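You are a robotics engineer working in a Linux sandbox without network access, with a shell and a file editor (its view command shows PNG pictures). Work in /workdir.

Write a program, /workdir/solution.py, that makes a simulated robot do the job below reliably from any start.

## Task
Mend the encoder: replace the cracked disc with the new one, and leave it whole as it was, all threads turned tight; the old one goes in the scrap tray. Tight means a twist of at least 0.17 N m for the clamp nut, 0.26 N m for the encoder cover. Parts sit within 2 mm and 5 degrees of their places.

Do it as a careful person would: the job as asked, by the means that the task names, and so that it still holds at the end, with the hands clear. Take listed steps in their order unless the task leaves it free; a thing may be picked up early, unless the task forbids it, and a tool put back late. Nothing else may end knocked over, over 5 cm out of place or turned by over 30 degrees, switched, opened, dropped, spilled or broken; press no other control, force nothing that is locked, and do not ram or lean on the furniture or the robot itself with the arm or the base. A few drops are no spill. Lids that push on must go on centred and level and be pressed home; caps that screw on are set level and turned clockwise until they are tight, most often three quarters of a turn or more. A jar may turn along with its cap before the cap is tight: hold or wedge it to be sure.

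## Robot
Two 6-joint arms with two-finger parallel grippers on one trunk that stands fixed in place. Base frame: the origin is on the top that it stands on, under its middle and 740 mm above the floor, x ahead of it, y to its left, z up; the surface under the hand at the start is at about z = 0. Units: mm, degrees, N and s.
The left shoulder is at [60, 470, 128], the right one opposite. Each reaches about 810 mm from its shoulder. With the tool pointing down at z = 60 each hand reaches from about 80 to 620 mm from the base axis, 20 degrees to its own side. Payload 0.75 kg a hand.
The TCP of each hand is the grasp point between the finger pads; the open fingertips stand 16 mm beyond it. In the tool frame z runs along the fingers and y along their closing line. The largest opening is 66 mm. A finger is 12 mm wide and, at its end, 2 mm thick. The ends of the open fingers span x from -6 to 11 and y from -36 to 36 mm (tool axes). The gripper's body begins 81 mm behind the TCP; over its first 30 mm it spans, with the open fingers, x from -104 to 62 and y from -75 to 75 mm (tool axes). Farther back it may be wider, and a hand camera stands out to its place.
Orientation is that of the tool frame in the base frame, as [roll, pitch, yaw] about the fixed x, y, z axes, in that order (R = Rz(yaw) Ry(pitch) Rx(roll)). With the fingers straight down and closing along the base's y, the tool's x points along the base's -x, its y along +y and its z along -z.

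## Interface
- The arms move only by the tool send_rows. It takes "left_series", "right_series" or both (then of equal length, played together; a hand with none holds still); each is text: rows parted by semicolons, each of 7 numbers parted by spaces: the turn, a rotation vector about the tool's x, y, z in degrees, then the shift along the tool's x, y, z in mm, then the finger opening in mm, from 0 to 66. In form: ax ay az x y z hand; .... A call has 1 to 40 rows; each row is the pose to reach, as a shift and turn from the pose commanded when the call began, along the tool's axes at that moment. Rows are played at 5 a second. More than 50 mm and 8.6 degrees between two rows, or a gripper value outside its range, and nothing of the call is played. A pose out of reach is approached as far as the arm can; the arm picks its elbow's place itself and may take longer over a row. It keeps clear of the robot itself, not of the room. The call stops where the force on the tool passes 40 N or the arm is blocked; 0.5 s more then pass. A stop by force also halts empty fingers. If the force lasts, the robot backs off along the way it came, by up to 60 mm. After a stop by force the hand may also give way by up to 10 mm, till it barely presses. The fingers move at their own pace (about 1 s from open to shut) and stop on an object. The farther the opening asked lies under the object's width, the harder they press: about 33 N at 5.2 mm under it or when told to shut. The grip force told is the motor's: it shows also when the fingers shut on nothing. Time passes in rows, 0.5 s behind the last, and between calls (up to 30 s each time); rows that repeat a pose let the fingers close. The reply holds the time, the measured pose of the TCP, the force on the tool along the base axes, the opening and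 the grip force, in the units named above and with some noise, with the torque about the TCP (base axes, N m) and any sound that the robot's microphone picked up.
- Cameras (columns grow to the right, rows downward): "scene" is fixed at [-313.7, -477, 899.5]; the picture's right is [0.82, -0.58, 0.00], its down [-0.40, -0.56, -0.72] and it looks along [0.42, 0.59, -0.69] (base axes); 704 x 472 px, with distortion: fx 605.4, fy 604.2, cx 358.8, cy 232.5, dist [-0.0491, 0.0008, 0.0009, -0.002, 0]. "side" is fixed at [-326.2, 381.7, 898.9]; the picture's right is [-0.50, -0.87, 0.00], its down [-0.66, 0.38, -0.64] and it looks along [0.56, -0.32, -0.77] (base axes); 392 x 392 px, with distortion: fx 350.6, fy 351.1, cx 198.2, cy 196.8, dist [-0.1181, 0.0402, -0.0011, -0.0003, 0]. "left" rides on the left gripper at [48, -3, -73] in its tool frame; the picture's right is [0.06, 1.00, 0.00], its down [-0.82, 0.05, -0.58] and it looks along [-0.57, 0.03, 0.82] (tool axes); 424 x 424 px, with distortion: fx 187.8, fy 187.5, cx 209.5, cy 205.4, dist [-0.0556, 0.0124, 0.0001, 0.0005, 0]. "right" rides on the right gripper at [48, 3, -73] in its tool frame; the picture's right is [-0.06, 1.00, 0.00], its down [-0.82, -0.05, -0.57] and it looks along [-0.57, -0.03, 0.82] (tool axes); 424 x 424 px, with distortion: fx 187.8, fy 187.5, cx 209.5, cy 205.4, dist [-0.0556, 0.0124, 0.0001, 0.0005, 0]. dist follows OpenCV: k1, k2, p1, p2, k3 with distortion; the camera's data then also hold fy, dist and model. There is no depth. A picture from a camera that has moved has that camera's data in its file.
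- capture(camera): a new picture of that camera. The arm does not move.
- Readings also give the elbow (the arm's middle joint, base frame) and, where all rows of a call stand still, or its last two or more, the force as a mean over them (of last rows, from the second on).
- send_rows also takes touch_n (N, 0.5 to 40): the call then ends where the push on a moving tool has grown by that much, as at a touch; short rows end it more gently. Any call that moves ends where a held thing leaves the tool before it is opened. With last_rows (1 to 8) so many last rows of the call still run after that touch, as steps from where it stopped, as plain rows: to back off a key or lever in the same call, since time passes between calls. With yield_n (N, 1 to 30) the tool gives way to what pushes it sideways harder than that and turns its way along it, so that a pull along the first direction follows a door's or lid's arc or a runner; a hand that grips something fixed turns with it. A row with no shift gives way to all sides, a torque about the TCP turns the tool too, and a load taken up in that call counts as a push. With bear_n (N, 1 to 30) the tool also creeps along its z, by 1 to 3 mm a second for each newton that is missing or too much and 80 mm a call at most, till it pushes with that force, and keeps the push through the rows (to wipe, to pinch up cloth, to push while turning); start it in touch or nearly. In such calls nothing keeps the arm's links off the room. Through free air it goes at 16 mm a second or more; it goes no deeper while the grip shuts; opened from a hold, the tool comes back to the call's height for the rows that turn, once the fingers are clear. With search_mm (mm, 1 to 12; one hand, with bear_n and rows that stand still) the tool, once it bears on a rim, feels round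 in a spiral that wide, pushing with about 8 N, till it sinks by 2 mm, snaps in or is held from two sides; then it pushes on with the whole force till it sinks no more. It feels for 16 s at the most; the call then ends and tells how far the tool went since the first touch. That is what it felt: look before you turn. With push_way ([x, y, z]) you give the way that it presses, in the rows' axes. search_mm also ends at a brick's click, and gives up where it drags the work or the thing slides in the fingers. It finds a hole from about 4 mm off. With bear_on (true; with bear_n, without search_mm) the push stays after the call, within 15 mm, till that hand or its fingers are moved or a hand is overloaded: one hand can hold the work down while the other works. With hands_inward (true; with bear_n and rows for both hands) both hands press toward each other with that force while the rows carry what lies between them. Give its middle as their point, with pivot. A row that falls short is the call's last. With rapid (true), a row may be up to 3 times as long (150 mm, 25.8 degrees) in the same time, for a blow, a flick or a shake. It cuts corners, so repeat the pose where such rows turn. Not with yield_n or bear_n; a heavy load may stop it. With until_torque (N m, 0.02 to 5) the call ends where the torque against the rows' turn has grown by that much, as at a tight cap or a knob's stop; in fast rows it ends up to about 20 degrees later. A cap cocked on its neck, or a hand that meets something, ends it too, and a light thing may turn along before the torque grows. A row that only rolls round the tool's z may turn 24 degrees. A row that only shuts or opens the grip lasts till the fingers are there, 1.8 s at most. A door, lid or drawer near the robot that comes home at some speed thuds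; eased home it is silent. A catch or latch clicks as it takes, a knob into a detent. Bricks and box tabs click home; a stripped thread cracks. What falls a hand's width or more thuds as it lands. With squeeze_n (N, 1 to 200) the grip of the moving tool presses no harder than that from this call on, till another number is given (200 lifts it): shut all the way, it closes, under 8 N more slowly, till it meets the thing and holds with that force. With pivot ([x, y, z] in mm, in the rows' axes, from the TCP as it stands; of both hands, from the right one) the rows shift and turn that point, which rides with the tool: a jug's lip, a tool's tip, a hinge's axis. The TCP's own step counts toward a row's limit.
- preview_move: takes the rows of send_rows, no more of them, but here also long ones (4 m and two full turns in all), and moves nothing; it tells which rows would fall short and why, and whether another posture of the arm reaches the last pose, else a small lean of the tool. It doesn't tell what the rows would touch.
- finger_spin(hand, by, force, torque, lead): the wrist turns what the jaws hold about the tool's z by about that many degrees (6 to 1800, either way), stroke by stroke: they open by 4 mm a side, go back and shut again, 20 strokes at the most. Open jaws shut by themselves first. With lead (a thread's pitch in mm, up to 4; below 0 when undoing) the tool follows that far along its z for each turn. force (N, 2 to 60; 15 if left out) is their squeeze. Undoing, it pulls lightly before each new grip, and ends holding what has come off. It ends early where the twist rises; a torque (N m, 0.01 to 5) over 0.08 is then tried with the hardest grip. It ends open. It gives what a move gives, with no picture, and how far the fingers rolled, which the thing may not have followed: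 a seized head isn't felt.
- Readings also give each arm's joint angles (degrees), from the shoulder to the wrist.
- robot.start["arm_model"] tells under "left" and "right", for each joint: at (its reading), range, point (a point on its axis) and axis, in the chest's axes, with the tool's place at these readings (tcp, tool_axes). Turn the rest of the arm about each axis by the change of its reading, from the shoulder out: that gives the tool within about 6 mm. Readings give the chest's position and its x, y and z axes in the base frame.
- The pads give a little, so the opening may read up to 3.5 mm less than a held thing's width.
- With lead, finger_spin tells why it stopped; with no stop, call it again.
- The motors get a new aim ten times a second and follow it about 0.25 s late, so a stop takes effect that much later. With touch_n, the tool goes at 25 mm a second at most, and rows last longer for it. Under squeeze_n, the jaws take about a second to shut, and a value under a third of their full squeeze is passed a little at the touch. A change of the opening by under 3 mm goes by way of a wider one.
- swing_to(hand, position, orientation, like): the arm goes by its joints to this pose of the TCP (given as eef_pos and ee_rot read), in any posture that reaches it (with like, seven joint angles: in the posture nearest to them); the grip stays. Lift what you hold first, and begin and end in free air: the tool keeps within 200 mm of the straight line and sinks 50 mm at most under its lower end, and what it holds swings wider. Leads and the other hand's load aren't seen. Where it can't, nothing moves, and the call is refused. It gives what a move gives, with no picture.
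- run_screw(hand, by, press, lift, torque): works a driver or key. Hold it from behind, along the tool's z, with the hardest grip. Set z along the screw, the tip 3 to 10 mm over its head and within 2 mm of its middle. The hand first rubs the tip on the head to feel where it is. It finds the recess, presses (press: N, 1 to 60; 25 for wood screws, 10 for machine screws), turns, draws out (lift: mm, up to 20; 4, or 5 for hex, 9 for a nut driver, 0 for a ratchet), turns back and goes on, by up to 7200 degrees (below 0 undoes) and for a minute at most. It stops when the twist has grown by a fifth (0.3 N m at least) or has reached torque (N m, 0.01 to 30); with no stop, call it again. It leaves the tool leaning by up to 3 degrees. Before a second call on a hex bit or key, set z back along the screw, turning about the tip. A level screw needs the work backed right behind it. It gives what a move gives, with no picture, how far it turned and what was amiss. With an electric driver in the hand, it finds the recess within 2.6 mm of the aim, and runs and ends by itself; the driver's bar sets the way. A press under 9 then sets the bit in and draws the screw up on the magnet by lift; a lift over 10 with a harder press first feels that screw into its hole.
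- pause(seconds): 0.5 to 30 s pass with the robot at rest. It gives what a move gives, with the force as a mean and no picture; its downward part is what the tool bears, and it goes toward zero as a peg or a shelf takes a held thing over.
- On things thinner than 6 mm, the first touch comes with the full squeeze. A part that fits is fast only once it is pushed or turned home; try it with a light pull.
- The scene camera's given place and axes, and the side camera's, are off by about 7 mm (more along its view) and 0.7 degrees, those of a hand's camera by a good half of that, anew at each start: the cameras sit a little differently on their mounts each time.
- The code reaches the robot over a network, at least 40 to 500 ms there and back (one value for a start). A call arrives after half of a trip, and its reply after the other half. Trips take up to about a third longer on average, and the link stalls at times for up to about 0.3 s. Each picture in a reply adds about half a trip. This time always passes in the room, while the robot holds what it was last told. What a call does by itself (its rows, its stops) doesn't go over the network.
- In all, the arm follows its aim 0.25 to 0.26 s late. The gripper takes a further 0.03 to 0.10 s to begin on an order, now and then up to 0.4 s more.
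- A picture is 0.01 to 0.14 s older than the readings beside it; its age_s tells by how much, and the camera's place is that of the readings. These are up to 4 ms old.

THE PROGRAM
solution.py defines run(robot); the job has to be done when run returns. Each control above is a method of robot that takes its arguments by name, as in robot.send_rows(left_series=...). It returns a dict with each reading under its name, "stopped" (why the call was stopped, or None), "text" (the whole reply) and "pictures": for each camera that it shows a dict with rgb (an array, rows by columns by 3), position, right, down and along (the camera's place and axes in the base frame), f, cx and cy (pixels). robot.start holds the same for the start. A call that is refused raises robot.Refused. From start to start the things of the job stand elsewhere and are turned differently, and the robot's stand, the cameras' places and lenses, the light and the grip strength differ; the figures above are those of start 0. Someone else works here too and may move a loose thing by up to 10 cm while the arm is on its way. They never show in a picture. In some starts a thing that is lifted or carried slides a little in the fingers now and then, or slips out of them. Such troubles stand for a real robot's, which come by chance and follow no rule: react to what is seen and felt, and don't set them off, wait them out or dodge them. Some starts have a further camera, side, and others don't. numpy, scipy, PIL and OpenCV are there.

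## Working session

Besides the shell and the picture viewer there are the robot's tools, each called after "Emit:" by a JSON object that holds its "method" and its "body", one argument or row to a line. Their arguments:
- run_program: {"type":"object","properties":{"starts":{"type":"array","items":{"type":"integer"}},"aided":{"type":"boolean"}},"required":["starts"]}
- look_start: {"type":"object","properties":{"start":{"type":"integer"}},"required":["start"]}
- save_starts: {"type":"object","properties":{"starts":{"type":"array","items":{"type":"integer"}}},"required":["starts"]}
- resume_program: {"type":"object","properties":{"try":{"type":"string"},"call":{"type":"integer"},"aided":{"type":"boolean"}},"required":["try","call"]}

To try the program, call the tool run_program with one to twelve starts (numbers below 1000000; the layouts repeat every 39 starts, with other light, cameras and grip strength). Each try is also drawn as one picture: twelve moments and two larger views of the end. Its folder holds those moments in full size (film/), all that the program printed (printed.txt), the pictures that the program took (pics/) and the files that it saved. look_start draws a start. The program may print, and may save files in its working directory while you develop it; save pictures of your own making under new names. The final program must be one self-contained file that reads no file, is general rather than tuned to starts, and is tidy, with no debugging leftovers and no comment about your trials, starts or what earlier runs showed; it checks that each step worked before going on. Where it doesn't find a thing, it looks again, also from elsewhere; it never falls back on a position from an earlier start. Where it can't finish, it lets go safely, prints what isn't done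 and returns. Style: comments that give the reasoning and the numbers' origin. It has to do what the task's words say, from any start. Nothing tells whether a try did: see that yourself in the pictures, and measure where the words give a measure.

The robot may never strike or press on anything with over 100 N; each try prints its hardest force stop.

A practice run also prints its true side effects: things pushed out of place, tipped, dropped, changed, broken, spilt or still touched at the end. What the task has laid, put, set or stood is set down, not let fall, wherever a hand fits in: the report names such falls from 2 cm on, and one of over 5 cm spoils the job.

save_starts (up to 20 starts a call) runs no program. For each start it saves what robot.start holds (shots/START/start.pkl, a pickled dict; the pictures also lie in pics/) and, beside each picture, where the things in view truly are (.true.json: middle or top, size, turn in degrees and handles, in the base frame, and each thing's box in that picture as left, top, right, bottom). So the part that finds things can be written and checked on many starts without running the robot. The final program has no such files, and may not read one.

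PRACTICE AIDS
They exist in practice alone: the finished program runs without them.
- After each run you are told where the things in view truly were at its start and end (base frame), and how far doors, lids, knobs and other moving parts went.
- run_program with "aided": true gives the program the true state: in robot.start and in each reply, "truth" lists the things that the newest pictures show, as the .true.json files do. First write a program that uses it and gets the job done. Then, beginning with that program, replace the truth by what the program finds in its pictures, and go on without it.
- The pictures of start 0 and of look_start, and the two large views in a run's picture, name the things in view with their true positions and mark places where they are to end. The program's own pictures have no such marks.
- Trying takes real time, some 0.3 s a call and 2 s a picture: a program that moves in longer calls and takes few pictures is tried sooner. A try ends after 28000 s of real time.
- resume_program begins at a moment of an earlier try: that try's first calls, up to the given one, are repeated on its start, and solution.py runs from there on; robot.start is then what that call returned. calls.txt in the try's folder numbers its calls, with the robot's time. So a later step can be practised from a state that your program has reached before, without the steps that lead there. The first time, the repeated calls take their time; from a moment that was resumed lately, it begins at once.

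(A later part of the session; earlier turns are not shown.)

Emit:
{"method": "run_program", "body": {
  "starts": [524,525,526,527,528,529,530,531,532,533,534,535],
  "aided": false
}}

```text
start 524: the program ran to its end; ended at 684 s after 400 calls; force stops 0; side effects: none; picture: runs/063_start524/film.png
truly, at the start (base frame, mm): new disc middle [52.0, 277.0, 8.0], turned 129.0 degrees; encoder cover middle [75.0, 140.0, 82.0], turned -90.0 degrees; encoder scrap top [115.0, -90.0, 4.0], turned -90.0 degrees; leaflet middle [359.0, 238.0, 133.0], turned -91.0 degrees; leaflet middle [374.0, -680.0, 133.0], turned -90.0 degrees; card tray left back ear middle [134.0, -558.0, 2.0], turned to 0.0 degrees (shut 90.0, open 0.0); card tray left outer wall middle [45.0, -552.0, 2.0], turned to 0.0 degrees (shut 90.0, open 0.0); card tray back wall middle [136.0, -680.0, 2.0], turned to 0.0 degrees (shut 90.0, open 0.0); red impeller middle [220.0, -770.0, 23.0], turned -90.0 degrees
truly, at the end (base frame, mm): new disc middle [75.0, 140.0, 76.0], turned 131.0 degrees; encoder cover middle [75.0, 140.0, 82.0], turned 24.0 degrees; cracked disc middle [112.0, -92.0, 12.0], turned -87.0 degrees; encoder scrap top [115.0, -90.0, 4.0], turned -90.0 degrees; leaflet middle [359.0, 238.0, 133.0], turned -91.0 degrees; leaflet middle [374.0, -680.0, 133.0], turned -90.0 degrees; disc carrier middle [-31.0, 269.0, 11.0], turned -92.0 degrees; card tray left back ear middle [134.0, -558.0, 2.0], turned to 0.0 degrees (shut 90.0, open 0.0); card tray left outer wall middle [45.0, -552.0, 2.0], turned to 0.0 degrees (shut 90.0, open 0.0); card tray back wall middle [136.0, -680.0, 2.0], turned to 0.0 degrees (shut 90.0, open 0.0); red impeller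 middle [220.0, -770.0, 23.0], turned -90.0 degrees
truly, parts that move: card tray left back ear turns from 90 (shut) to 0 (open) degrees: 0 at the start, 0 to 0 on the way, 0 at the end; card tray left outer wall turns from 90 (shut) to 0 (open) degrees: 0 at the start, 0 to 0 on the way, 0 at the end; card tray back wall turns from 90 (shut) to 0 (open) degrees: 0 at the start, 0 to 0 on the way, 0 at the end
The clamp nut is turned to 0.27 N m.
The cover is turned to 0.47 N m.
Done.

start 525: the program ran to its end; ended at 657 s after 411 calls; force stops 0; side effects: none; picture: runs/063_start525/film.png
truly, at the start (base frame, mm): new disc middle [57.0, 274.0, 8.0], turned 57.0 degrees; encoder cover middle [175.0, 140.0, 82.0], turned -90.0 degrees; encoder scrap top [215.0, -90.0, 4.0], turned -90.0 degrees; card tray left back ear middle [234.0, -558.0, 2.0], turned to 0.0 degrees (shut 90.0, open 0.0); card tray left inner wall middle [145.0, -488.0, 2.0], turned to 0.0 degrees (shut 90.0, open 0.0); leaflet middle [474.0, -680.0, 133.0], turned -90.0 degrees; card tray left wall top middle [145.0, -520.0, 2.0], turned to 0.0 degrees (shut 90.0, open 0.0); card tray left outer wall middle [145.0, -552.0, 2.0], turned to 0.0 degrees (shut 90.0, open 0.0); card tray back wall middle [236.0, -680.0, 2.0], turned to 0.0 degrees (shut 90.0, open 0.0); disc carrier middle [145.0, 340.0, 11.0], turned -90.0 degrees; card tray middle [145.0, -680.0, 2.0], turned -90.0 degrees; blue impeller middle [50.0, -320.0, 23.0], turned -79.0 degrees; red impeller middle [320.0, -770.0, 23.0], turned -90.0 degrees
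truly, at the end (base frame, mm): new disc middle [175.0, 140.0, 76.0], turned 124.0 degrees; encoder cover middle [175.0, 140.0, 82.0], turned 23.0 degrees; cracked disc middle [215.0, -81.0, 12.0], turned -84.0 degrees; encoder scrap top [215.0, -91.0, 4.0], turned -90.0 degrees; disc carrier middle [145.0, 340.0, 11.0], turned -90.0 degrees; card tray left back ear middle [234.0, -558.0, 2.0], turned to 0.0 degrees (shut 90.0, open 0.0); card tray left inner wall middle [145.0, -488.0, 2.0], turned to 0.0 degrees (shut 90.0, open 0.0); leaflet middle [474.0, -680.0, 133.0], turned -90.0 degrees; card tray left wall top middle [145.0, -520.0, 2.0], turned to 0.0 degrees (shut 90.0, open 0.0); card tray left outer wall middle [145.0, -552.0, 2.0], turned to 0.0 degrees (shut 90.0, open 0.0); card tray back wall middle [236.0, -680.0, 2.0], turned to 0.0 degrees (shut 90.0, open 0.0); leaflet middle [438.0, 91.0, 133.0], turned -81.0 degrees; card tray middle [145.0, -680.0, 2.0], turned -90.0 degrees; blue impeller middle [50.0, -320.0, 23.0], turned -79.0 degrees; red impeller middle [320.0, -770.0, 23.0], turned -90.0 degrees
truly, parts that move: card tray left back ear turns from 90 (shut) to 0 (open) degrees: 0 at the start, 0 to 0 on the way, 0 at the end; card tray left inner wall turns from 90 (shut) to 0 (open) degrees: 0 at the start, 0 to 0 on the way, 0 at the end; card tray left wall top turns from 90 (shut) to 0 (open) degrees: 0 at the start, 0 to 0 on the way, 0 at the end; card tray left outer wall turns from 90 (shut) to 0 (open) degrees: 0 at the start, 0 to 0 on the way, 0 at the end; card tray back wall turns from 90 (shut) to 0 (open) degrees: 0 at the start, 0 to 0 on the way, 0 at the end
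Mishap: the new disc is no longer where it was.
The clamp nut is turned to 0.26 N m.
The cover is turned to 0.48 N m.
Done.

start 526: the program ran to its end; ended at 578 s after 364 calls; force stops 0; side effects: none; picture: runs/063_start526/film.png
truly, at the start (base frame, mm): new disc middle [137.0, 314.0, 12.0], turned 123.0 degrees; encoder cover middle [175.0, 190.0, 82.0], turned -90.0 degrees; encoder scrap top [215.0, -40.0, 4.0], turned -90.0 degrees; card tray left back ear middle [234.0, -508.0, 2.0], turned to 0.0 degrees (shut 90.0, open 0.0); leaflet middle [474.0, -630.0, 133.0], turned -90.0 degrees; leaflet middle [434.0, 109.0, 133.0], turned -87.0 degrees; card tray left wall top middle [145.0, -470.0, 2.0], turned to 0.0 degrees (shut 90.0, open 0.0); card tray left outer wall middle [145.0, -502.0, 2.0], turned to 0.0 degrees (shut 90.0, open 0.0); card tray left inner wall middle [145.0, -438.0, 2.0], turned to 0.0 degrees (shut 90.0, open 0.0); card tray back wall middle [236.0, -630.0, 2.0], turned to 0.0 degrees (shut 90.0, open 0.0); card tray middle [145.0, -630.0, 2.0], turned -90.0 degrees; red impeller middle [320.0, -720.0, 23.0], turned -90.0 degrees; disc carrier middle [78.0, 338.0, 11.0], turned -102.0 degrees; card tray right back ear middle [234.0, -752.0, 2.0], turned to 0.0 degrees (shut 90.0, open 0.0); blue impeller middle [50.0, -270.0, 23.0], turned -79.0 degrees
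truly, at the end (base frame, mm): new disc middle [175.0, 190.0, 76.0], turned 69.0 degrees; encoder cover middle [175.0, 190.0, 82.0], turned 30.0 degrees; cracked disc middle [217.0, -37.0, 12.0], turned -93.0 degrees; encoder scrap top [215.0, -40.0, 4.0], turned -90.0 degrees; disc carrier middle [78.0, 338.0, 11.0], turned -102.0 degrees; card tray left back ear middle [234.0, -508.0, 2.0], turned to 0.0 degrees (shut 90.0, open 0.0); leaflet middle [474.0, -630.0, 133.0], turned -90.0 degrees; card tray left wall top middle [145.0, -470.0, 2.0], turned to 0.0 degrees (shut 90.0, open 0.0); card tray left outer wall middle [145.0, -502.0, 2.0], turned to 0.0 degrees (shut 90.0, open 0.0); card tray left inner wall middle [145.0, -438.0, 2.0], turned to 0.0 degrees (shut 90.0, open 0.0); card tray back wall middle [236.0, -630.0, 2.0], turned to 0.0 degrees (shut 90.0, open 0.0); card tray middle [145.0, -630.0, 2.0], turned -90.0 degrees; red impeller middle [320.0, -720.0, 23.0], turned -90.0 degrees; leaflet middle [434.0, 109.0, 133.0], turned -87.0 degrees; card tray right back ear middle [234.0, -752.0, 2.0], turned to 0.0 degrees (shut 90.0, open 0.0); blue impeller middle [50.0, -270.0, 23.0], turned -79.0 degrees
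truly, parts that move: card tray left back ear turns from 90 (shut) to 0 (open) degrees: 0 at the start, 0 to 0 on the way, 0 at the end; card tray left wall top turns from 90 (shut) to 0 (open) degrees: 0 at the start, 0 to 0 on the way, 0 at the end; card tray left outer wall turns from 90 (shut) to 0 (open) degrees: 0 at the start, 0 to 0 on the way, 0 at the end; card tray left inner wall turns from 90 (shut) to 0 (open) degrees: 0 at the start, 0 to 0 on the way, 0 at the end; card tray back wall turns from 90 (shut) to 0 (open) degrees: 0 at the start, 0 to 0 on the way, 0 at the end; card tray right back ear turns from 90 (shut) to 0 (open) degrees: 0 at the start, 0 to 0 on the way, 0 at the end
The clamp nut is turned to 0.28 N m.
The cover is turned to 0.41 N m.
Done.

start 527: the program ran to its end; ended at 637 s after 377 calls; force stops 0; side effects: none; picture: runs/063_start527/film.png
truly, at the start (base frame, mm): new disc middle [149.0, 53.0, 12.0], turned 88.0 degrees; encoder cover middle [175.0, 140.0, 82.0], turned -90.0 degrees; encoder scrap top [215.0, -90.0, 4.0], turned -90.0 degrees; scrap tray middle [215.0, -90.0, 12.0], turned -90.0 degrees; leaflet middle [451.0, 191.0, 133.0], turned -81.0 degrees; disc carrier middle [145.0, 340.0, 11.0], turned -90.0 degrees; blue impeller middle [50.0, -320.0, 23.0], turned -79.0 degrees
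truly, at the end (base frame, mm): new disc middle [175.0, 140.0, 76.0], turned 113.0 degrees; encoder cover middle [175.0, 140.0, 82.0], turned 22.0 degrees; cracked disc middle [213.0, -75.0, 12.0], turned -92.0 degrees; encoder scrap top [215.0, -90.0, 4.0], turned -90.0 degrees; disc carrier middle [145.0, 340.0, 11.0], turned -90.0 degrees; card tray left inner wall middle [145.0, -488.0, 2.0], turned to 0.0 degrees (shut 90.0, open 0.0); card tray left wall top middle [145.0, -520.0, 2.0], turned to 0.0 degrees (shut 90.0, open 0.0); blue impeller middle [50.0, -320.0, 23.0], turned -79.0 degrees; card tray left back ear middle [234.0, -558.0, 2.0], turned to 0.0 degrees (shut 90.0, open 0.0); card tray left outer wall middle [145.0, -552.0, 2.0], turned to 0.0 degrees (shut 90.0, open 0.0); leaflet middle [451.0, 191.0, 133.0], turned -81.0 degrees; card tray left front ear middle [56.0, -558.0, 2.0], turned to 0.0 degrees (shut 90.0, open 0.0); scrap tray middle [215.0, -90.0, 12.0], turned -90.0 degrees; card tray back wall middle [236.0, -680.0, 2.0], turned to 0.0 degrees (shut 90.0, open 0.0); card tray middle [145.0, -680.0, 2.0], turned -90.0 degrees; leaflet middle [474.0, -680.0, 133.0], turned -90.0 degrees
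truly, parts that move: card tray left inner wall turns from 90 (shut) to 0 (open) degrees: 0 at the start, 0 to 0 on the way, 0 at the end; card tray left wall top turns from 90 (shut) to 0 (open) degrees: 0 at the start, 0 to 0 on the way, 0 at the end; card tray left back ear turns from 90 (shut) to 0 (open) degrees: 0 at the start, 0 to 0 on the way, 0 at the end; card tray left outer wall turns from 90 (shut) to 0 (open) degrees: 0 at the start, 0 to 0 on the way, 0 at the end; card tray back wall turns from 90 (shut) to 0 (open) degrees: 0 at the start, 0 to 0 on the way, 0 at the end; card tray left front ear turns from 90 (shut) to 0 (open) degrees: 0 at the start, 0 to 0 on the way, 0 at the end
The clamp nut is turned to 0.28 N m.
The cover is turned to 0.52 N m.
Done.

start 528: the program ran to its end; ended at 629 s after 365 calls; force stops 0; side effects: none; picture: runs/063_start528/film.png
truly, at the start (base frame, mm): new disc middle [239.0, 373.0, 8.0], turned 170.0 degrees; encoder cover middle [175.0, 140.0, 82.0], turned -90.0 degrees; encoder scrap top [215.0, -90.0, 4.0], turned -90.0 degrees; card tray left back ear middle [234.0, -558.0, 2.0], turned to 0.0 degrees (shut 90.0, open 0.0); leaflet middle [447.0, 158.0, 133.0], turned -81.0 degrees; card tray left inner wall middle [145.0, -488.0, 2.0], turned to 0.0 degrees (shut 90.0, open 0.0); leaflet middle [474.0, -680.0, 133.0], turned -90.0 degrees; card tray left wall top middle [145.0, -520.0, 2.0], turned to 0.0 degrees (shut 90.0, open 0.0); disc carrier middle [145.0, 340.0, 11.0], turned -90.0 degrees; card tray left outer wall middle [145.0, -552.0, 2.0], turned to 0.0 degrees (shut 90.0, open 0.0); card tray back wall middle [236.0, -680.0, 2.0], turned to 0.0 degrees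 (shut 90.0, open 0.0); card tray middle [145.0, -680.0, 2.0], turned -90.0 degrees; card tray left front ear middle [56.0, -558.0, 2.0], turned to 0.0 degrees (shut 90.0, open 0.0); blue impeller middle [50.0, -320.0, 23.0], turned -79.0 degrees; red impeller middle [320.0, -770.0, 23.0], turned -90.0 degrees
truly, at the end (base frame, mm): new disc middle [175.0, 140.0, 76.0], turned 125.0 degrees; encoder cover middle [175.0, 140.0, 82.0], turned 30.0 degrees; cracked disc middle [213.0, -74.0, 12.0], turned -94.0 degrees; encoder scrap top [215.0, -90.0, 4.0], turned -90.0 degrees; disc carrier middle [145.0, 340.0, 11.0], turned -90.0 degrees; card tray left back ear middle [234.0, -558.0, 2.0], turned to 0.0 degrees (shut 90.0, open 0.0); card tray left inner wall middle [145.0, -488.0, 2.0], turned to 0.0 degrees (shut 90.0, open 0.0); leaflet middle [474.0, -680.0, 133.0], turned -90.0 degrees; card tray left wall top middle [145.0, -520.0, 2.0], turned to 0.0 degrees (shut 90.0, open 0.0); card tray left outer wall middle [145.0, -552.0, 2.0], turned to 0.0 degrees (shut 90.0, open 0.0); leaflet middle [447.0, 158.0, 133.0], turned -81.0 degrees; card tray back wall middle [236.0, -680.0, 2.0], turned to 0.0 degrees (shut 90.0, open 0.0); card tray middle [145.0, -680.0, 2.0], turned -90.0 degrees; card tray left front ear middle [56.0, -558.0, 2.0], turned to 0.0 degrees (shut 90.0, open 0.0); blue impeller middle [50.0, -320.0, 23.0], turned -79.0 degrees; red impeller middle [320.0, -770.0, 23.0], turned -90.0 degrees
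truly, parts that move: card tray left back ear turns from 90 (shut) to 0 (open) degrees: 0 at the start, 0 to 0 on the way, 0 at the end; card tray left inner wall turns from 90 (shut) to 0 (open) degrees: 0 at the start, 0 to 0 on the way, 0 at the end; card tray left wall top turns from 90 (shut) to 0 (open) degrees: 0 at the start, 0 to 0 on the way, 0 at the end; card tray left outer wall turns from 90 (shut) to 0 (open) degrees: 0 at the start, 0 to 0 on the way, 0 at the end; card tray back wall turns from 90 (shut) to 0 (open) degrees: 0 at the start, 0 to 0 on the way, 0 at the end; card tray left front ear turns from 90 (shut) to 0 (open) degrees: 0 at the start, 0 to 0 on the way, 0 at the end
The clamp nut is turned to 0.27 N m.
The cover is turned to 0.43 N m.
Done.

start 529: the program ran to its end; ended at 671 s after 409 calls; force stops 0; side effects: none; picture: runs/063_start529/film.png
truly, at the start (base frame, mm): new disc middle [4.0, 218.0, 12.0], turned -111.0 degrees; encoder cover middle [175.0, 140.0, 82.0], turned -90.0 degrees; encoder scrap top [215.0, -90.0, 4.0], turned -90.0 degrees; card tray left back ear middle [234.0, -558.0, 2.0], turned to 0.0 degrees (shut 90.0, open 0.0); card tray left inner wall middle [145.0, -488.0, 2.0], turned to 0.0 degrees (shut 90.0, open 0.0); leaflet middle [474.0, -680.0, 133.0], turned -90.0 degrees; card tray left wall top middle [145.0, -520.0, 2.0], turned to 0.0 degrees (shut 90.0, open 0.0); card tray left outer wall middle [145.0, -552.0, 2.0], turned to 0.0 degrees (shut 90.0, open 0.0); card tray back wall middle [236.0, -680.0, 2.0], turned to 0.0 degrees (shut 90.0, open 0.0); leaflet middle [408.0, 95.0, 133.0], turned -83.0 degrees; card tray left front ear middle [56.0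, -558.0, 2.0], turned to 0.0 degrees (shut 90.0, open 0.0); card tray middle [145.0, -680.0, 2.0], turned -90.0 degrees; disc carrier middle [27.0, 279.0, 11.0], turned -120.0 degrees; blue impeller middle [50.0, -320.0, 23.0], turned -79.0 degrees; red impeller middle [320.0, -770.0, 23.0], turned -90.0 degrees
truly, at the end (base frame, mm): new disc middle [175.0, 140.0, 76.0], turned -60.0 degrees; encoder cover middle [175.0, 140.0, 82.0], turned 30.0 degrees; cracked disc middle [214.0, -75.0, 12.0], turned -92.0 degrees; encoder scrap top [215.0, -90.0, 4.0], turned -90.0 degrees; disc carrier middle [27.0, 279.0, 11.0], turned -120.0 degrees; card tray left back ear middle [234.0, -558.0, 2.0], turned to 0.0 degrees (shut 90.0, open 0.0); card tray left inner wall middle [145.0, -488.0, 2.0], turned to 0.0 degrees (shut 90.0, open 0.0); leaflet middle [474.0, -680.0, 133.0], turned -90.0 degrees; card tray left wall top middle [145.0, -520.0, 2.0], turned to 0.0 degrees (shut 90.0, open 0.0); card tray left outer wall middle [145.0, -552.0, 2.0], turned to 0.0 degrees (shut 90.0, open 0.0); card tray back wall middle [236.0, -680.0, 2.0], turned to 0.0 degrees (shut 90.0, open 0.0); leaflet middle [408.0, 95.0, 133.0], turned -83.0 degrees; card tray left front ear middle [56.0, -558.0, 2.0], turned to 0.0 degrees (shut 90.0, open 0.0); card tray middle [145.0, -680.0, 2.0], turned -90.0 degrees; blue impeller middle [50.0, -320.0, 23.0], turned -79.0 degrees; red impeller middle [320.0, -770.0, 23.0], turned -90.0 degrees
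truly, parts that move: card tray left back ear turns from 90 (shut) to 0 (open) degrees: 0 at the start, 0 to 0 on the way, 0 at the end; card tray left inner wall turns from 90 (shut) to 0 (open) degrees: 0 at the start, 0 to 0 on the way, 0 at the end; card tray left wall top turns from 90 (shut) to 0 (open) degrees: 0 at the start, 0 to 0 on the way, 0 at the end; card tray left outer wall turns from 90 (shut) to 0 (open) degrees: 0 at the start, 0 to 0 on the way, 0 at the end; card tray back wall turns from 90 (shut) to 0 (open) degrees: 0 at the start, 0 to 0 on the way, 0 at the end; card tray left front ear turns from 90 (shut) to 0 (open) degrees: 0 at the start, 0 to 0 on the way, 0 at the end
The clamp nut is turned to 0.27 N m.
The cover is turned to 0.10 N m.
Mishap: the cover isn't tight.
The cover is turned to 0.43 N m.
Done.

start 530: the program ran to its end; ended at 656 s after 381 calls; force stops 0; side effects: none; picture: runs/063_start530/film.png
truly, at the start (base frame, mm): new disc middle [217.0, 354.0, 8.0], turned 1.0 degrees; encoder cover middle [175.0, 140.0, 82.0], turned -90.0 degrees; encoder scrap top [215.0, -90.0, 4.0], turned -90.0 degrees; card tray left back ear middle [234.0, -558.0, 2.0], turned to 0.0 degrees (shut 90.0, open 0.0); disc carrier middle [145.0, 340.0, 11.0], turned -90.0 degrees; leaflet middle [407.0, 101.0, 133.0], turned -84.0 degrees; card tray left inner wall middle [145.0, -488.0, 2.0], turned to 0.0 degrees (shut 90.0, open 0.0); leaflet middle [474.0, -680.0, 133.0], turned -90.0 degrees; card tray left wall top middle [145.0, -520.0, 2.0], turned to 0.0 degrees (shut 90.0, open 0.0); card tray left outer wall middle [145.0, -552.0, 2.0], turned to 0.0 degrees (shut 90.0, open 0.0); card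 tray back wall middle [236.0, -680.0, 2.0], turned to 0.0 degrees (shut 90.0, open 0.0); card tray middle [145.0, -680.0, 2.0], turned -90.0 degrees; blue impeller middle [50.0, -320.0, 23.0], turned -79.0 degrees; red impeller middle [320.0, -770.0, 23.0], turned -90.0 degrees
truly, at the end (base frame, mm): new disc middle [175.0, 140.0, 76.0], turned -34.0 degrees; encoder cover middle [175.0, 140.0, 82.0], turned 23.0 degrees; cracked disc middle [211.0, -78.0, 12.0], turned -88.0 degrees; encoder scrap top [215.0, -90.0, 4.0], turned -90.0 degrees; disc carrier middle [145.0, 340.0, 11.0], turned -90.0 degrees; card tray left back ear middle [234.0, -558.0, 2.0], turned to 0.0 degrees (shut 90.0, open 0.0); card tray left inner wall middle [145.0, -488.0, 2.0], turned to 0.0 degrees (shut 90.0, open 0.0); leaflet middle [474.0, -680.0, 133.0], turned -90.0 degrees; card tray left wall top middle [145.0, -520.0, 2.0], turned to 0.0 degrees (shut 90.0, open 0.0); card tray left outer wall middle [145.0, -552.0, 2.0], turned to 0.0 degrees (shut 90.0, open 0.0); leaflet middle [407.0, 101.0, 133.0], turned -84.0 degrees; card tray back wall middle [236.0, -680.0, 2.0], turned to 0.0 degrees (shut 90.0, open 0.0); card tray middle [145.0, -680.0, 2.0], turned -90.0 degrees; blue impeller middle [50.0, -320.0, 23.0], turned -79.0 degrees; red impeller middle [320.0, -770.0, 23.0], turned -90.0 degrees
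truly, parts that move: card tray left back ear turns from 90 (shut) to 0 (open) degrees: 0 at the start, 0 to 0 on the way, 0 at the end; card tray left inner wall turns from 90 (shut) to 0 (open) degrees: 0 at the start, 0 to 0 on the way, 0 at the end; card tray left wall top turns from 90 (shut) to 0 (open) degrees: 0 at the start, 0 to 0 on the way, 0 at the end; card tray left outer wall turns from 90 (shut) to 0 (open) degrees: 0 at the start, 0 to 0 on the way, 0 at the end; card tray back wall turns from 90 (shut) to 0 (open) degrees: 0 at the start, 0 to 0 on the way, 0 at the end
The clamp nut is turned to 0.26 N m.
The cover is turned to 0.49 N m.
Done.

start 531: the program ran to its end; ended at 639 s after 383 calls; force stops 0; side effects: none; picture: runs/063_start531/film.png
truly, at the start (base frame, mm): new disc middle [54.0, 242.0, 8.0], turned -157.0 degrees; encoder cover middle [175.0, 140.0, 82.0], turned -90.0 degrees; encoder scrap top [215.0, -90.0, 4.0], turned -90.0 degrees; card tray left back ear middle [234.0, -558.0, 2.0], turned to 0.0 degrees (shut 90.0, open 0.0); card tray left inner wall middle [145.0, -488.0, 2.0], turned to 0.0 degrees (shut 90.0, open 0.0); leaflet middle [474.0, -680.0, 133.0], turned -90.0 degrees; card tray left wall top middle [145.0, -520.0, 2.0], turned to 0.0 degrees (shut 90.0, open 0.0); card tray left outer wall middle [145.0, -552.0, 2.0], turned to 0.0 degrees (shut 90.0, open 0.0); card tray back wall middle [236.0, -680.0, 2.0], turned to 0.0 degrees (shut 90.0, open 0.0); disc carrier middle [145.0, 340.0, 11.0], turned -90.0 degrees; card tray middle [145.0, -680.0, 2.0], turned -90.0 degrees; leaflet middle [446.0, 131.0, 133.0], turned -86.0 degrees; blue impeller middle [50.0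, -320.0, 23.0], turned -79.0 degrees; red impeller middle [320.0, -770.0, 23.0], turned -90.0 degrees
truly, at the end (base frame, mm): new disc middle [175.0, 140.0, 76.0], turned -137.0 degrees; encoder cover middle [175.0, 140.0, 82.0], turned -122.0 degrees; cracked disc middle [212.0, -77.0, 12.0], turned -91.0 degrees; encoder scrap top [215.0, -90.0, 4.0], turned -90.0 degrees; disc carrier middle [145.0, 340.0, 11.0], turned -90.0 degrees; card tray left back ear middle [234.0, -558.0, 2.0], turned to 0.0 degrees (shut 90.0, open 0.0); card tray left inner wall middle [145.0, -488.0, 2.0], turned to 0.0 degrees (shut 90.0, open 0.0); leaflet middle [474.0, -680.0, 133.0], turned -90.0 degrees; card tray left wall top middle [145.0, -520.0, 2.0], turned to 0.0 degrees (shut 90.0, open 0.0); card tray left outer wall middle [145.0, -552.0, 2.0], turned to 0.0 degrees (shut 90.0, open 0.0); card tray back wall middle [236.0, -680.0, 2.0], turned to 0.0 degrees (shut 90.0, open 0.0); leaflet middle [446.0, 131.0, 133.0], turned -86.0 degrees; card tray middle [145.0, -680.0, 2.0], turned -90.0 degrees; blue impeller middle [50.0, -320.0, 23.0], turned -79.0 degrees; red impeller middle [320.0, -770.0, 23.0], turned -90.0 degrees
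truly, parts that move: card tray left back ear turns from 90 (shut) to 0 (open) degrees: 0 at the start, 0 to 0 on the way, 0 at the end; card tray left inner wall turns from 90 (shut) to 0 (open) degrees: 0 at the start, 0 to 0 on the way, 0 at the end; card tray left wall top turns from 90 (shut) to 0 (open) degrees: 0 at the start, 0 to 0 on the way, 0 at the end; card tray left outer wall turns from 90 (shut) to 0 (open) degrees: 0 at the start, 0 to 0 on the way, 0 at the end; card tray back wall turns from 90 (shut) to 0 (open) degrees: 0 at the start, 0 to 0 on the way, 0 at the end
The clamp nut is turned to 0.26 N m.
The cover is turned to 0.47 N m.
Done.

start 532: the program ran to its end; ended at 621 s after 366 calls; force stops 0; side effects: none; picture: runs/063_start532/film.png
truly, at the start (base frame, mm): new disc middle [211.0, 259.0, 8.0], turned 69.0 degrees; encoder cover middle [175.0, 140.0, 82.0], turned -90.0 degrees; encoder scrap top [215.0, -90.0, 4.0], turned -90.0 degrees; card tray left back ear middle [234.0, -558.0, 2.0], turned to 0.0 degrees (shut 90.0, open 0.0); leaflet middle [474.0, -680.0, 133.0], turned -90.0 degrees; card tray left inner wall middle [145.0, -488.0, 2.0], turned to 0.0 degrees (shut 90.0, open 0.0); card tray left wall top middle [145.0, -520.0, 2.0], turned to 0.0 degrees (shut 90.0, open 0.0); card tray left outer wall middle [145.0, -552.0, 2.0], turned to 0.0 degrees (shut 90.0, open 0.0); disc carrier middle [137.0, 292.0, 11.0], turned -60.0 degrees; card tray back wall middle [236.0, -680.0, 2.0], turned to 0.0 degrees (shut 90.0, open 0.0); card tray middle [145.0, -680.0, 2.0], turned -90.0 degrees; card tray left front ear middle [56.0, -558.0, 2.0], turned to 0.0 degrees (shut 90.0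, open 0.0); leaflet middle [435.0, 17.0, 133.0], turned -79.0 degrees; blue impeller middle [50.0, -320.0, 23.0], turned -79.0 degrees; red impeller middle [320.0, -770.0, 23.0], turned -90.0 degrees
truly, at the end (base frame, mm): new disc middle [175.0, 140.0, 76.0], turned 51.0 degrees; encoder cover middle [175.0, 140.0, 82.0], turned 19.0 degrees; cracked disc middle [210.0, -76.0, 12.0], turned -89.0 degrees; encoder scrap top [215.0, -90.0, 4.0], turned -90.0 degrees; disc carrier middle [137.0, 292.0, 11.0], turned -60.0 degrees; card tray left back ear middle [234.0, -558.0, 2.0], turned to 0.0 degrees (shut 90.0, open 0.0); leaflet middle [474.0, -680.0, 133.0], turned -90.0 degrees; card tray left inner wall middle [145.0, -488.0, 2.0], turned to 0.0 degrees (shut 90.0, open 0.0); card tray left wall top middle [145.0, -520.0, 2.0], turned to 0.0 degrees (shut 90.0, open 0.0); card tray left outer wall middle [145.0, -552.0, 2.0], turned to 0.0 degrees (shut 90.0, open 0.0); card tray back wall middle [236.0, -680.0, 2.0], turned to 0.0 degrees (shut 90.0, open 0.0); card tray middle [145.0, -680.0, 2.0], turned -90.0 degrees; card tray left front ear middle [56.0, -558.0, 2.0], turned to 0.0 degrees (shut 90.0, open 0.0); blue impeller middle [50.0, -320.0, 23.0], turned -79.0 degrees; red impeller middle [320.0, -770.0, 23.0], turned -90.0 degrees
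truly, parts that move: card tray left back ear turns from 90 (shut) to 0 (open) degrees: 0 at the start, 0 to 0 on the way, 0 at the end; card tray left inner wall turns from 90 (shut) to 0 (open) degrees: 0 at the start, 0 to 0 on the way, 0 at the end; card tray left wall top turns from 90 (shut) to 0 (open) degrees: 0 at the start, 0 to 0 on the way, 0 at the end; card tray left outer wall turns from 90 (shut) to 0 (open) degrees: 0 at the start, 0 to 0 on the way, 0 at the end; card tray back wall turns from 90 (shut) to 0 (open) degrees: 0 at the start, 0 to 0 on the way, 0 at the end; card tray left front ear turns from 90 (shut) to 0 (open) degrees: 0 at the start, 0 to 0 on the way, 0 at the end
The clamp nut is turned to 0.26 N m.
The cover is turned to 0.43 N m.
Done.

start 533: the program ran to its end; ended at 737 s after 392 calls; force stops 0; side effects: none; picture: runs/063_start533/film.png
truly, at the start (base frame, mm): new disc middle [71.0, 300.0, 8.0], turned -180.0 degrees; encoder cover middle [175.0, 140.0, 82.0], turned -90.0 degrees; encoder scrap top [215.0, -90.0, 4.0], turned -90.0 degrees; card tray left back ear middle [234.0, -558.0, 2.0], turned to 0.0 degrees (shut 90.0, open 0.0); card tray left inner wall middle [145.0, -488.0, 2.0], turned to 0.0 degrees (shut 90.0, open 0.0); leaflet middle [474.0, -680.0, 133.0], turned -90.0 degrees; card tray left wall top middle [145.0, -520.0, 2.0], turned to 0.0 degrees (shut 90.0, open 0.0); card tray left outer wall middle [145.0, -552.0, 2.0], turned to 0.0 degrees (shut 90.0, open 0.0); disc carrier middle [145.0, 340.0, 11.0], turned -90.0 degrees; card tray back wall middle [236.0, -680.0, 2.0], turned to 0.0 degrees (shut 90.0, open 0.0); leaflet middle [403.0, 38.0, 133.0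], turned -86.0 degrees; card tray middle [145.0, -680.0, 2.0], turned -90.0 degrees; blue impeller middle [50.0, -320.0, 23.0], turned -79.0 degrees; red impeller middle [320.0, -770.0, 23.0], turned -90.0 degrees
truly, at the end (base frame, mm): new disc middle [175.0, 140.0, 76.0], turned -164.0 degrees; encoder cover middle [175.0, 140.0, 82.0], turned 29.0 degrees; cracked disc middle [212.0, -76.0, 12.0], turned -93.0 degrees; encoder scrap top [215.0, -90.0, 4.0], turned -90.0 degrees; disc carrier middle [145.0, 340.0, 11.0], turned -90.0 degrees; card tray left back ear middle [234.0, -558.0, 2.0], turned to 0.0 degrees (shut 90.0, open 0.0); card tray left inner wall middle [145.0, -488.0, 2.0], turned to 0.0 degrees (shut 90.0, open 0.0); leaflet middle [474.0, -680.0, 133.0], turned -90.0 degrees; card tray left wall top middle [145.0, -520.0, 2.0], turned to 0.0 degrees (shut 90.0, open 0.0); card tray left outer wall middle [145.0, -552.0, 2.0], turned to 0.0 degrees (shut 90.0, open 0.0); card tray back wall middle [236.0, -680.0, 2.0], turned to 0.0 degrees (shut 90.0, open 0.0); card tray middle [145.0, -680.0, 2.0], turned -90.0 degrees; blue impeller middle [50.0, -320.0, 23.0], turned -79.0 degrees; leaflet middle [403.0, 38.0, 133.0], turned -86.0 degrees; red impeller middle [320.0, -770.0, 23.0], turned -90.0 degrees
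truly, parts that move: card tray left back ear turns from 90 (shut) to 0 (open) degrees: 0 at the start, 0 to 0 on the way, 0 at the end; card tray left inner wall turns from 90 (shut) to 0 (open) degrees: 0 at the start, 0 to 0 on the way, 0 at the end; card tray left wall top turns from 90 (shut) to 0 (open) degrees: 0 at the start, 0 to 0 on the way, 0 at the end; card tray left outer wall turns from 90 (shut) to 0 (open) degrees: 0 at the start, 0 to 0 on the way, 0 at the end; card tray back wall turns from 90 (shut) to 0 (open) degrees: 0 at the start, 0 to 0 on the way, 0 at the end
The clamp nut is turned to 0.27 N m.
The cover is turned to 0.39 N m.
Done.

start 534: the program ran to its end; ended at 625 s after 375 calls; force stops 0; side effects: none; picture: runs/063_start534/film.png
truly, at the start (base frame, mm): new disc middle [178.0, 253.0, 8.0], turned -159.0 degrees; encoder cover middle [125.0, 140.0, 82.0], turned -90.0 degrees; encoder scrap top [165.0, -90.0, 4.0], turned -90.0 degrees; leaflet middle [424.0, -680.0, 133.0], turned -90.0 degrees; card tray left back ear middle [184.0, -558.0, 2.0], turned to 0.0 degrees (shut 90.0, open 0.0); leaflet middle [354.0, 74.0, 133.0], turned -90.0 degrees; card tray left outer wall middle [95.0, -552.0, 2.0], turned to 0.0 degrees (shut 90.0, open 0.0); disc carrier middle [95.0, 340.0, 11.0], turned -90.0 degrees; card tray back wall middle [186.0, -680.0, 2.0], turned to 0.0 degrees (shut 90.0, open 0.0); red impeller middle [270.0, -770.0, 23.0], turned -90.0 degrees; card tray middle [95.0, -680.0, 2.0], turned -90.0 degrees
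truly, at the end (base frame, mm): encoder cover middle [125.0, 140.0, 82.0], turned 31.0 degrees; cracked disc middle [166.0, -90.0, 12.0], turned -89.0 degrees; encoder scrap top [165.0, -91.0, 4.0], turned -90.0 degrees; disc carrier middle [95.0, 340.0, 11.0], turned -90.0 degrees; leaflet middle [424.0, -680.0, 133.0], turned -90.0 degrees; card tray left back ear middle [184.0, -558.0, 2.0], turned to 0.0 degrees (shut 90.0, open 0.0); leaflet middle [354.0, 74.0, 133.0], turned -90.0 degrees; card tray left outer wall middle [95.0, -552.0, 2.0], turned to 0.0 degrees (shut 90.0, open 0.0); card tray back wall middle [186.0, -680.0, 2.0], turned to 0.0 degrees (shut 90.0, open 0.0); red impeller middle [270.0, -770.0, 23.0], turned -90.0 degrees; card tray middle [95.0, -680.0, 2.0], turned -90.0 degrees
truly, parts that move: card tray left back ear turns from 90 (shut) to 0 (open) degrees: 0 at the start, 0 to 0 on the way, 0 at the end; card tray left outer wall turns from 90 (shut) to 0 (open) degrees: 0 at the start, 0 to 0 on the way, 0 at the end; card tray back wall turns from 90 (shut) to 0 (open) degrees: 0 at the start, 0 to 0 on the way, 0 at the end
The clamp nut is turned to 0.27 N m.
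The cover is turned to 0.41 N m.
Done.

start 535: the program ran to its end; ended at 682 s after 386 calls; force stops 0; side effects: none; picture: runs/063_start535/film.png
truly, at the start (base frame, mm): new disc middle [145.0, 46.0, 8.0], turned -30.0 degrees; encoder cover middle [175.0, 140.0, 82.0], turned -90.0 degrees; encoder scrap top [215.0, -90.0, 4.0], turned -90.0 degrees; leaflet middle [429.0, 151.0, 133.0], turned -78.0 degrees; card tray left back ear middle [234.0, -558.0, 2.0], turned to 0.0 degrees (shut 90.0, open 0.0); disc carrier middle [145.0, 340.0, 11.0], turned -90.0 degrees; card tray left inner wall middle [145.0, -488.0, 2.0], turned to 0.0 degrees (shut 90.0, open 0.0); leaflet middle [474.0, -680.0, 133.0], turned -90.0 degrees; card tray left wall top middle [145.0, -520.0, 2.0], turned to 0.0 degrees (shut 90.0, open 0.0); card tray left outer wall middle [145.0, -552.0, 2.0], turned to 0.0 degrees (shut 90.0, open 0.0); card tray back wall middle [236.0, -680.0, 2.0], turned to 0.0 degrees (shut 90.0, open 0.0); card tray middle [145.0, -680.0, 2.0], turned -90.0 degrees; blue impeller middle [50.0, -320.0, 23.0], turned -79.0 degrees; red impeller middle [320.0, -770.0, 23.0], turned -90.0 degrees
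truly, at the end (base frame, mm): new disc middle [175.0, 140.0, 76.0], turned -24.0 degrees; encoder cover middle [175.0, 140.0, 82.0], turned 7.0 degrees; cracked disc middle [212.0, -76.0, 12.0], turned -94.0 degrees; encoder scrap top [215.0, -90.0, 4.0], turned -90.0 degrees; disc carrier middle [145.0, 340.0, 11.0], turned -90.0 degrees; card tray left back ear middle [234.0, -558.0, 2.0], turned to 0.0 degrees (shut 90.0, open 0.0); card tray left inner wall middle [145.0, -488.0, 2.0], turned to 0.0 degrees (shut 90.0, open 0.0); leaflet middle [474.0, -680.0, 133.0], turned -90.0 degrees; card tray left wall top middle [145.0, -520.0, 2.0], turned to 0.0 degrees (shut 90.0, open 0.0); card tray left outer wall middle [145.0, -552.0, 2.0], turned to 0.0 degrees (shut 90.0, open 0.0); leaflet middle [429.0, 151.0, 133.0], turned -78.0 degrees; card tray back wall middle [236.0, -680.0, 2.0], turned to 0.0 degrees (shut 90.0, open 0.0); card tray middle [145.0, -680.0, 2.0], turned -90.0 degrees; blue impeller middle [50.0, -320.0, 23.0], turned -79.0 degrees; red impeller middle [320.0, -770.0, 23.0], turned -90.0 degrees
truly, parts that move: card tray left back ear turns from 90 (shut) to 0 (open) degrees: 0 at the start, 0 to 0 on the way, 0 at the end; card tray left inner wall turns from 90 (shut) to 0 (open) degrees: 0 at the start, 0 to 0 on the way, 0 at the end; card tray left wall top turns from 90 (shut) to 0 (open) degrees: 0 at the start, 0 to 0 on the way, 0 at the end; card tray left outer wall turns from 90 (shut) to 0 (open) degrees: 0 at the start, 0 to 0 on the way, 0 at the end; card tray back wall turns from 90 (shut) to 0 (open) degrees: 0 at the start, 0 to 0 on the way, 0 at the end
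The clamp nut is turned to 0.25 N m.
The cover is turned to 0.54 N m.
Done.
```

View /workdir/runs/063_start534/film.png

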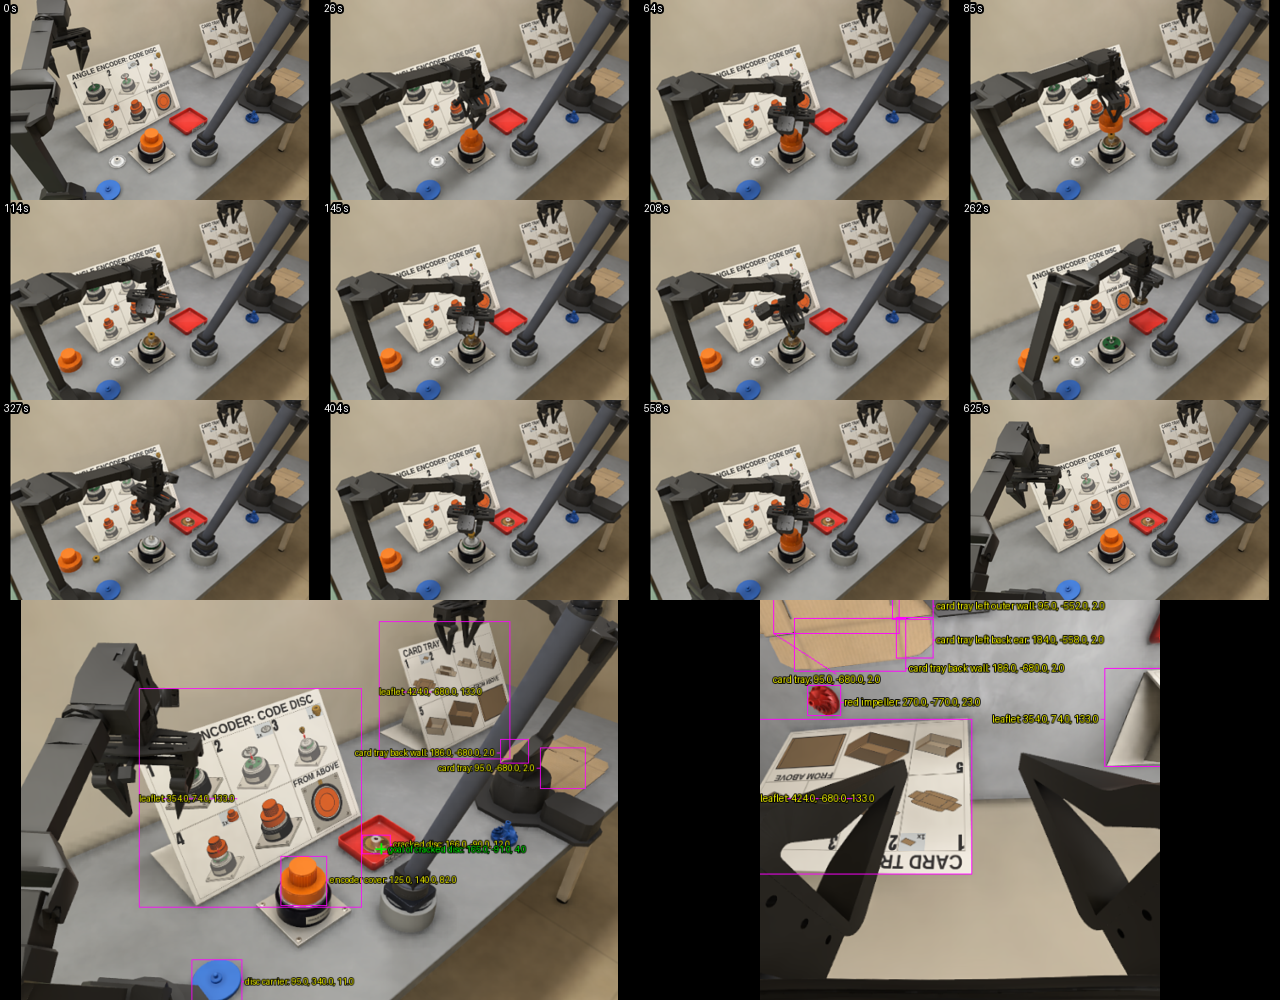

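```bash
cd /workdir; ls runs/063_start534 runs/063_start534/film; ls runs/063_start534/pics | tail -30 | tr '\n' ' '; echo; tail -60 runs/063_start531/calls.txt | cut -c1-220
```

```text
runs/063_start534:
calls.txt
film
film.png
pics
printed.txt
solution.py

runs/063_start534/film:
00_0s.png
01_26s.png
02_64s.png
03_85s.png
04_114s.png
05_145s.png
06_208s.png
07_262s.png
08_327s.png
09_404s.png
10_558s.png
11_625s.png
339_left.json 339_left.png 347_left.json 347_left.png 350_left.json 350_left.png 352_left.json 352_left.png 356_left.json 356_left.png 362_left.json 362_left.png 364_left.json 364_left.png 370_left.json 370_left.png 373_left.json 373_left.png 376_left.json 376_left.png 384_left.json 384_left.png 391_left.json 391_left.png 397_left.json 397_left.png 403_left.json 403_left.png 416_left.json 416_left.png 
324 545.0 s send_rows
325 547.6 s send_rows
326 549.1 s send_rows
327 549.2 s capture
328 551.1 s send_rows
329 552.3 s send_rows
330 553.6 s send_rows
331 553.7 s capture
332 555.3 s send_rows
333 556.6 s send_rows
334 556.7 s capture
335 559.0 s send_rows
336 560.5 s send_rows
337 560.6 s capture
338 562.3 s send_rows
339 563.4 s send_rows
340 563.5 s capture
341 564.8 s send_rows
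342 566.1 s send_rows
343 567.5 s send_rows
344 572.7 s send_rows
345 573.9 s send_rows
346 577.5 s send_rows
347 577.7 s capture
348 579.0 s send_rows
349 580.8 s send_rows
350 585.7 s send_rows
351 586.9 s send_rows
352 590.5 s send_rows
353 590.6 s capture
354 592.1 s send_rows
355 593.3 s send_rows
356 595.0 s send_rows
357 598.6 s send_rows
358 599.8 s send_rows
359 603.6 s send_rows
360 603.7 s capture
361 605.0 s send_rows
362 606.6 s send_rows
363 610.5 s send_rows
364 611.7 s send_rows
365 613.5 s send_rows
366 613.6 s capture
367 615.2 s send_rows
368 616.6 s send_rows
369 618.0 s send_rows
370 619.5 s send_rows
371 621.3 s send_rows
372 622.7 s send_rows
373 624.1 s send_rows
374 625.5 s send_rows
375 626.8 s send_rows
376 626.9 s capture
377 628.0 s send_rows
378 630.1 s send_rows
379 631.1 s send_rows
380 633.1 s send_rows
381 634.4 s send_rows
382 635.8 s send_rows
383 639.2 s send_rows
```

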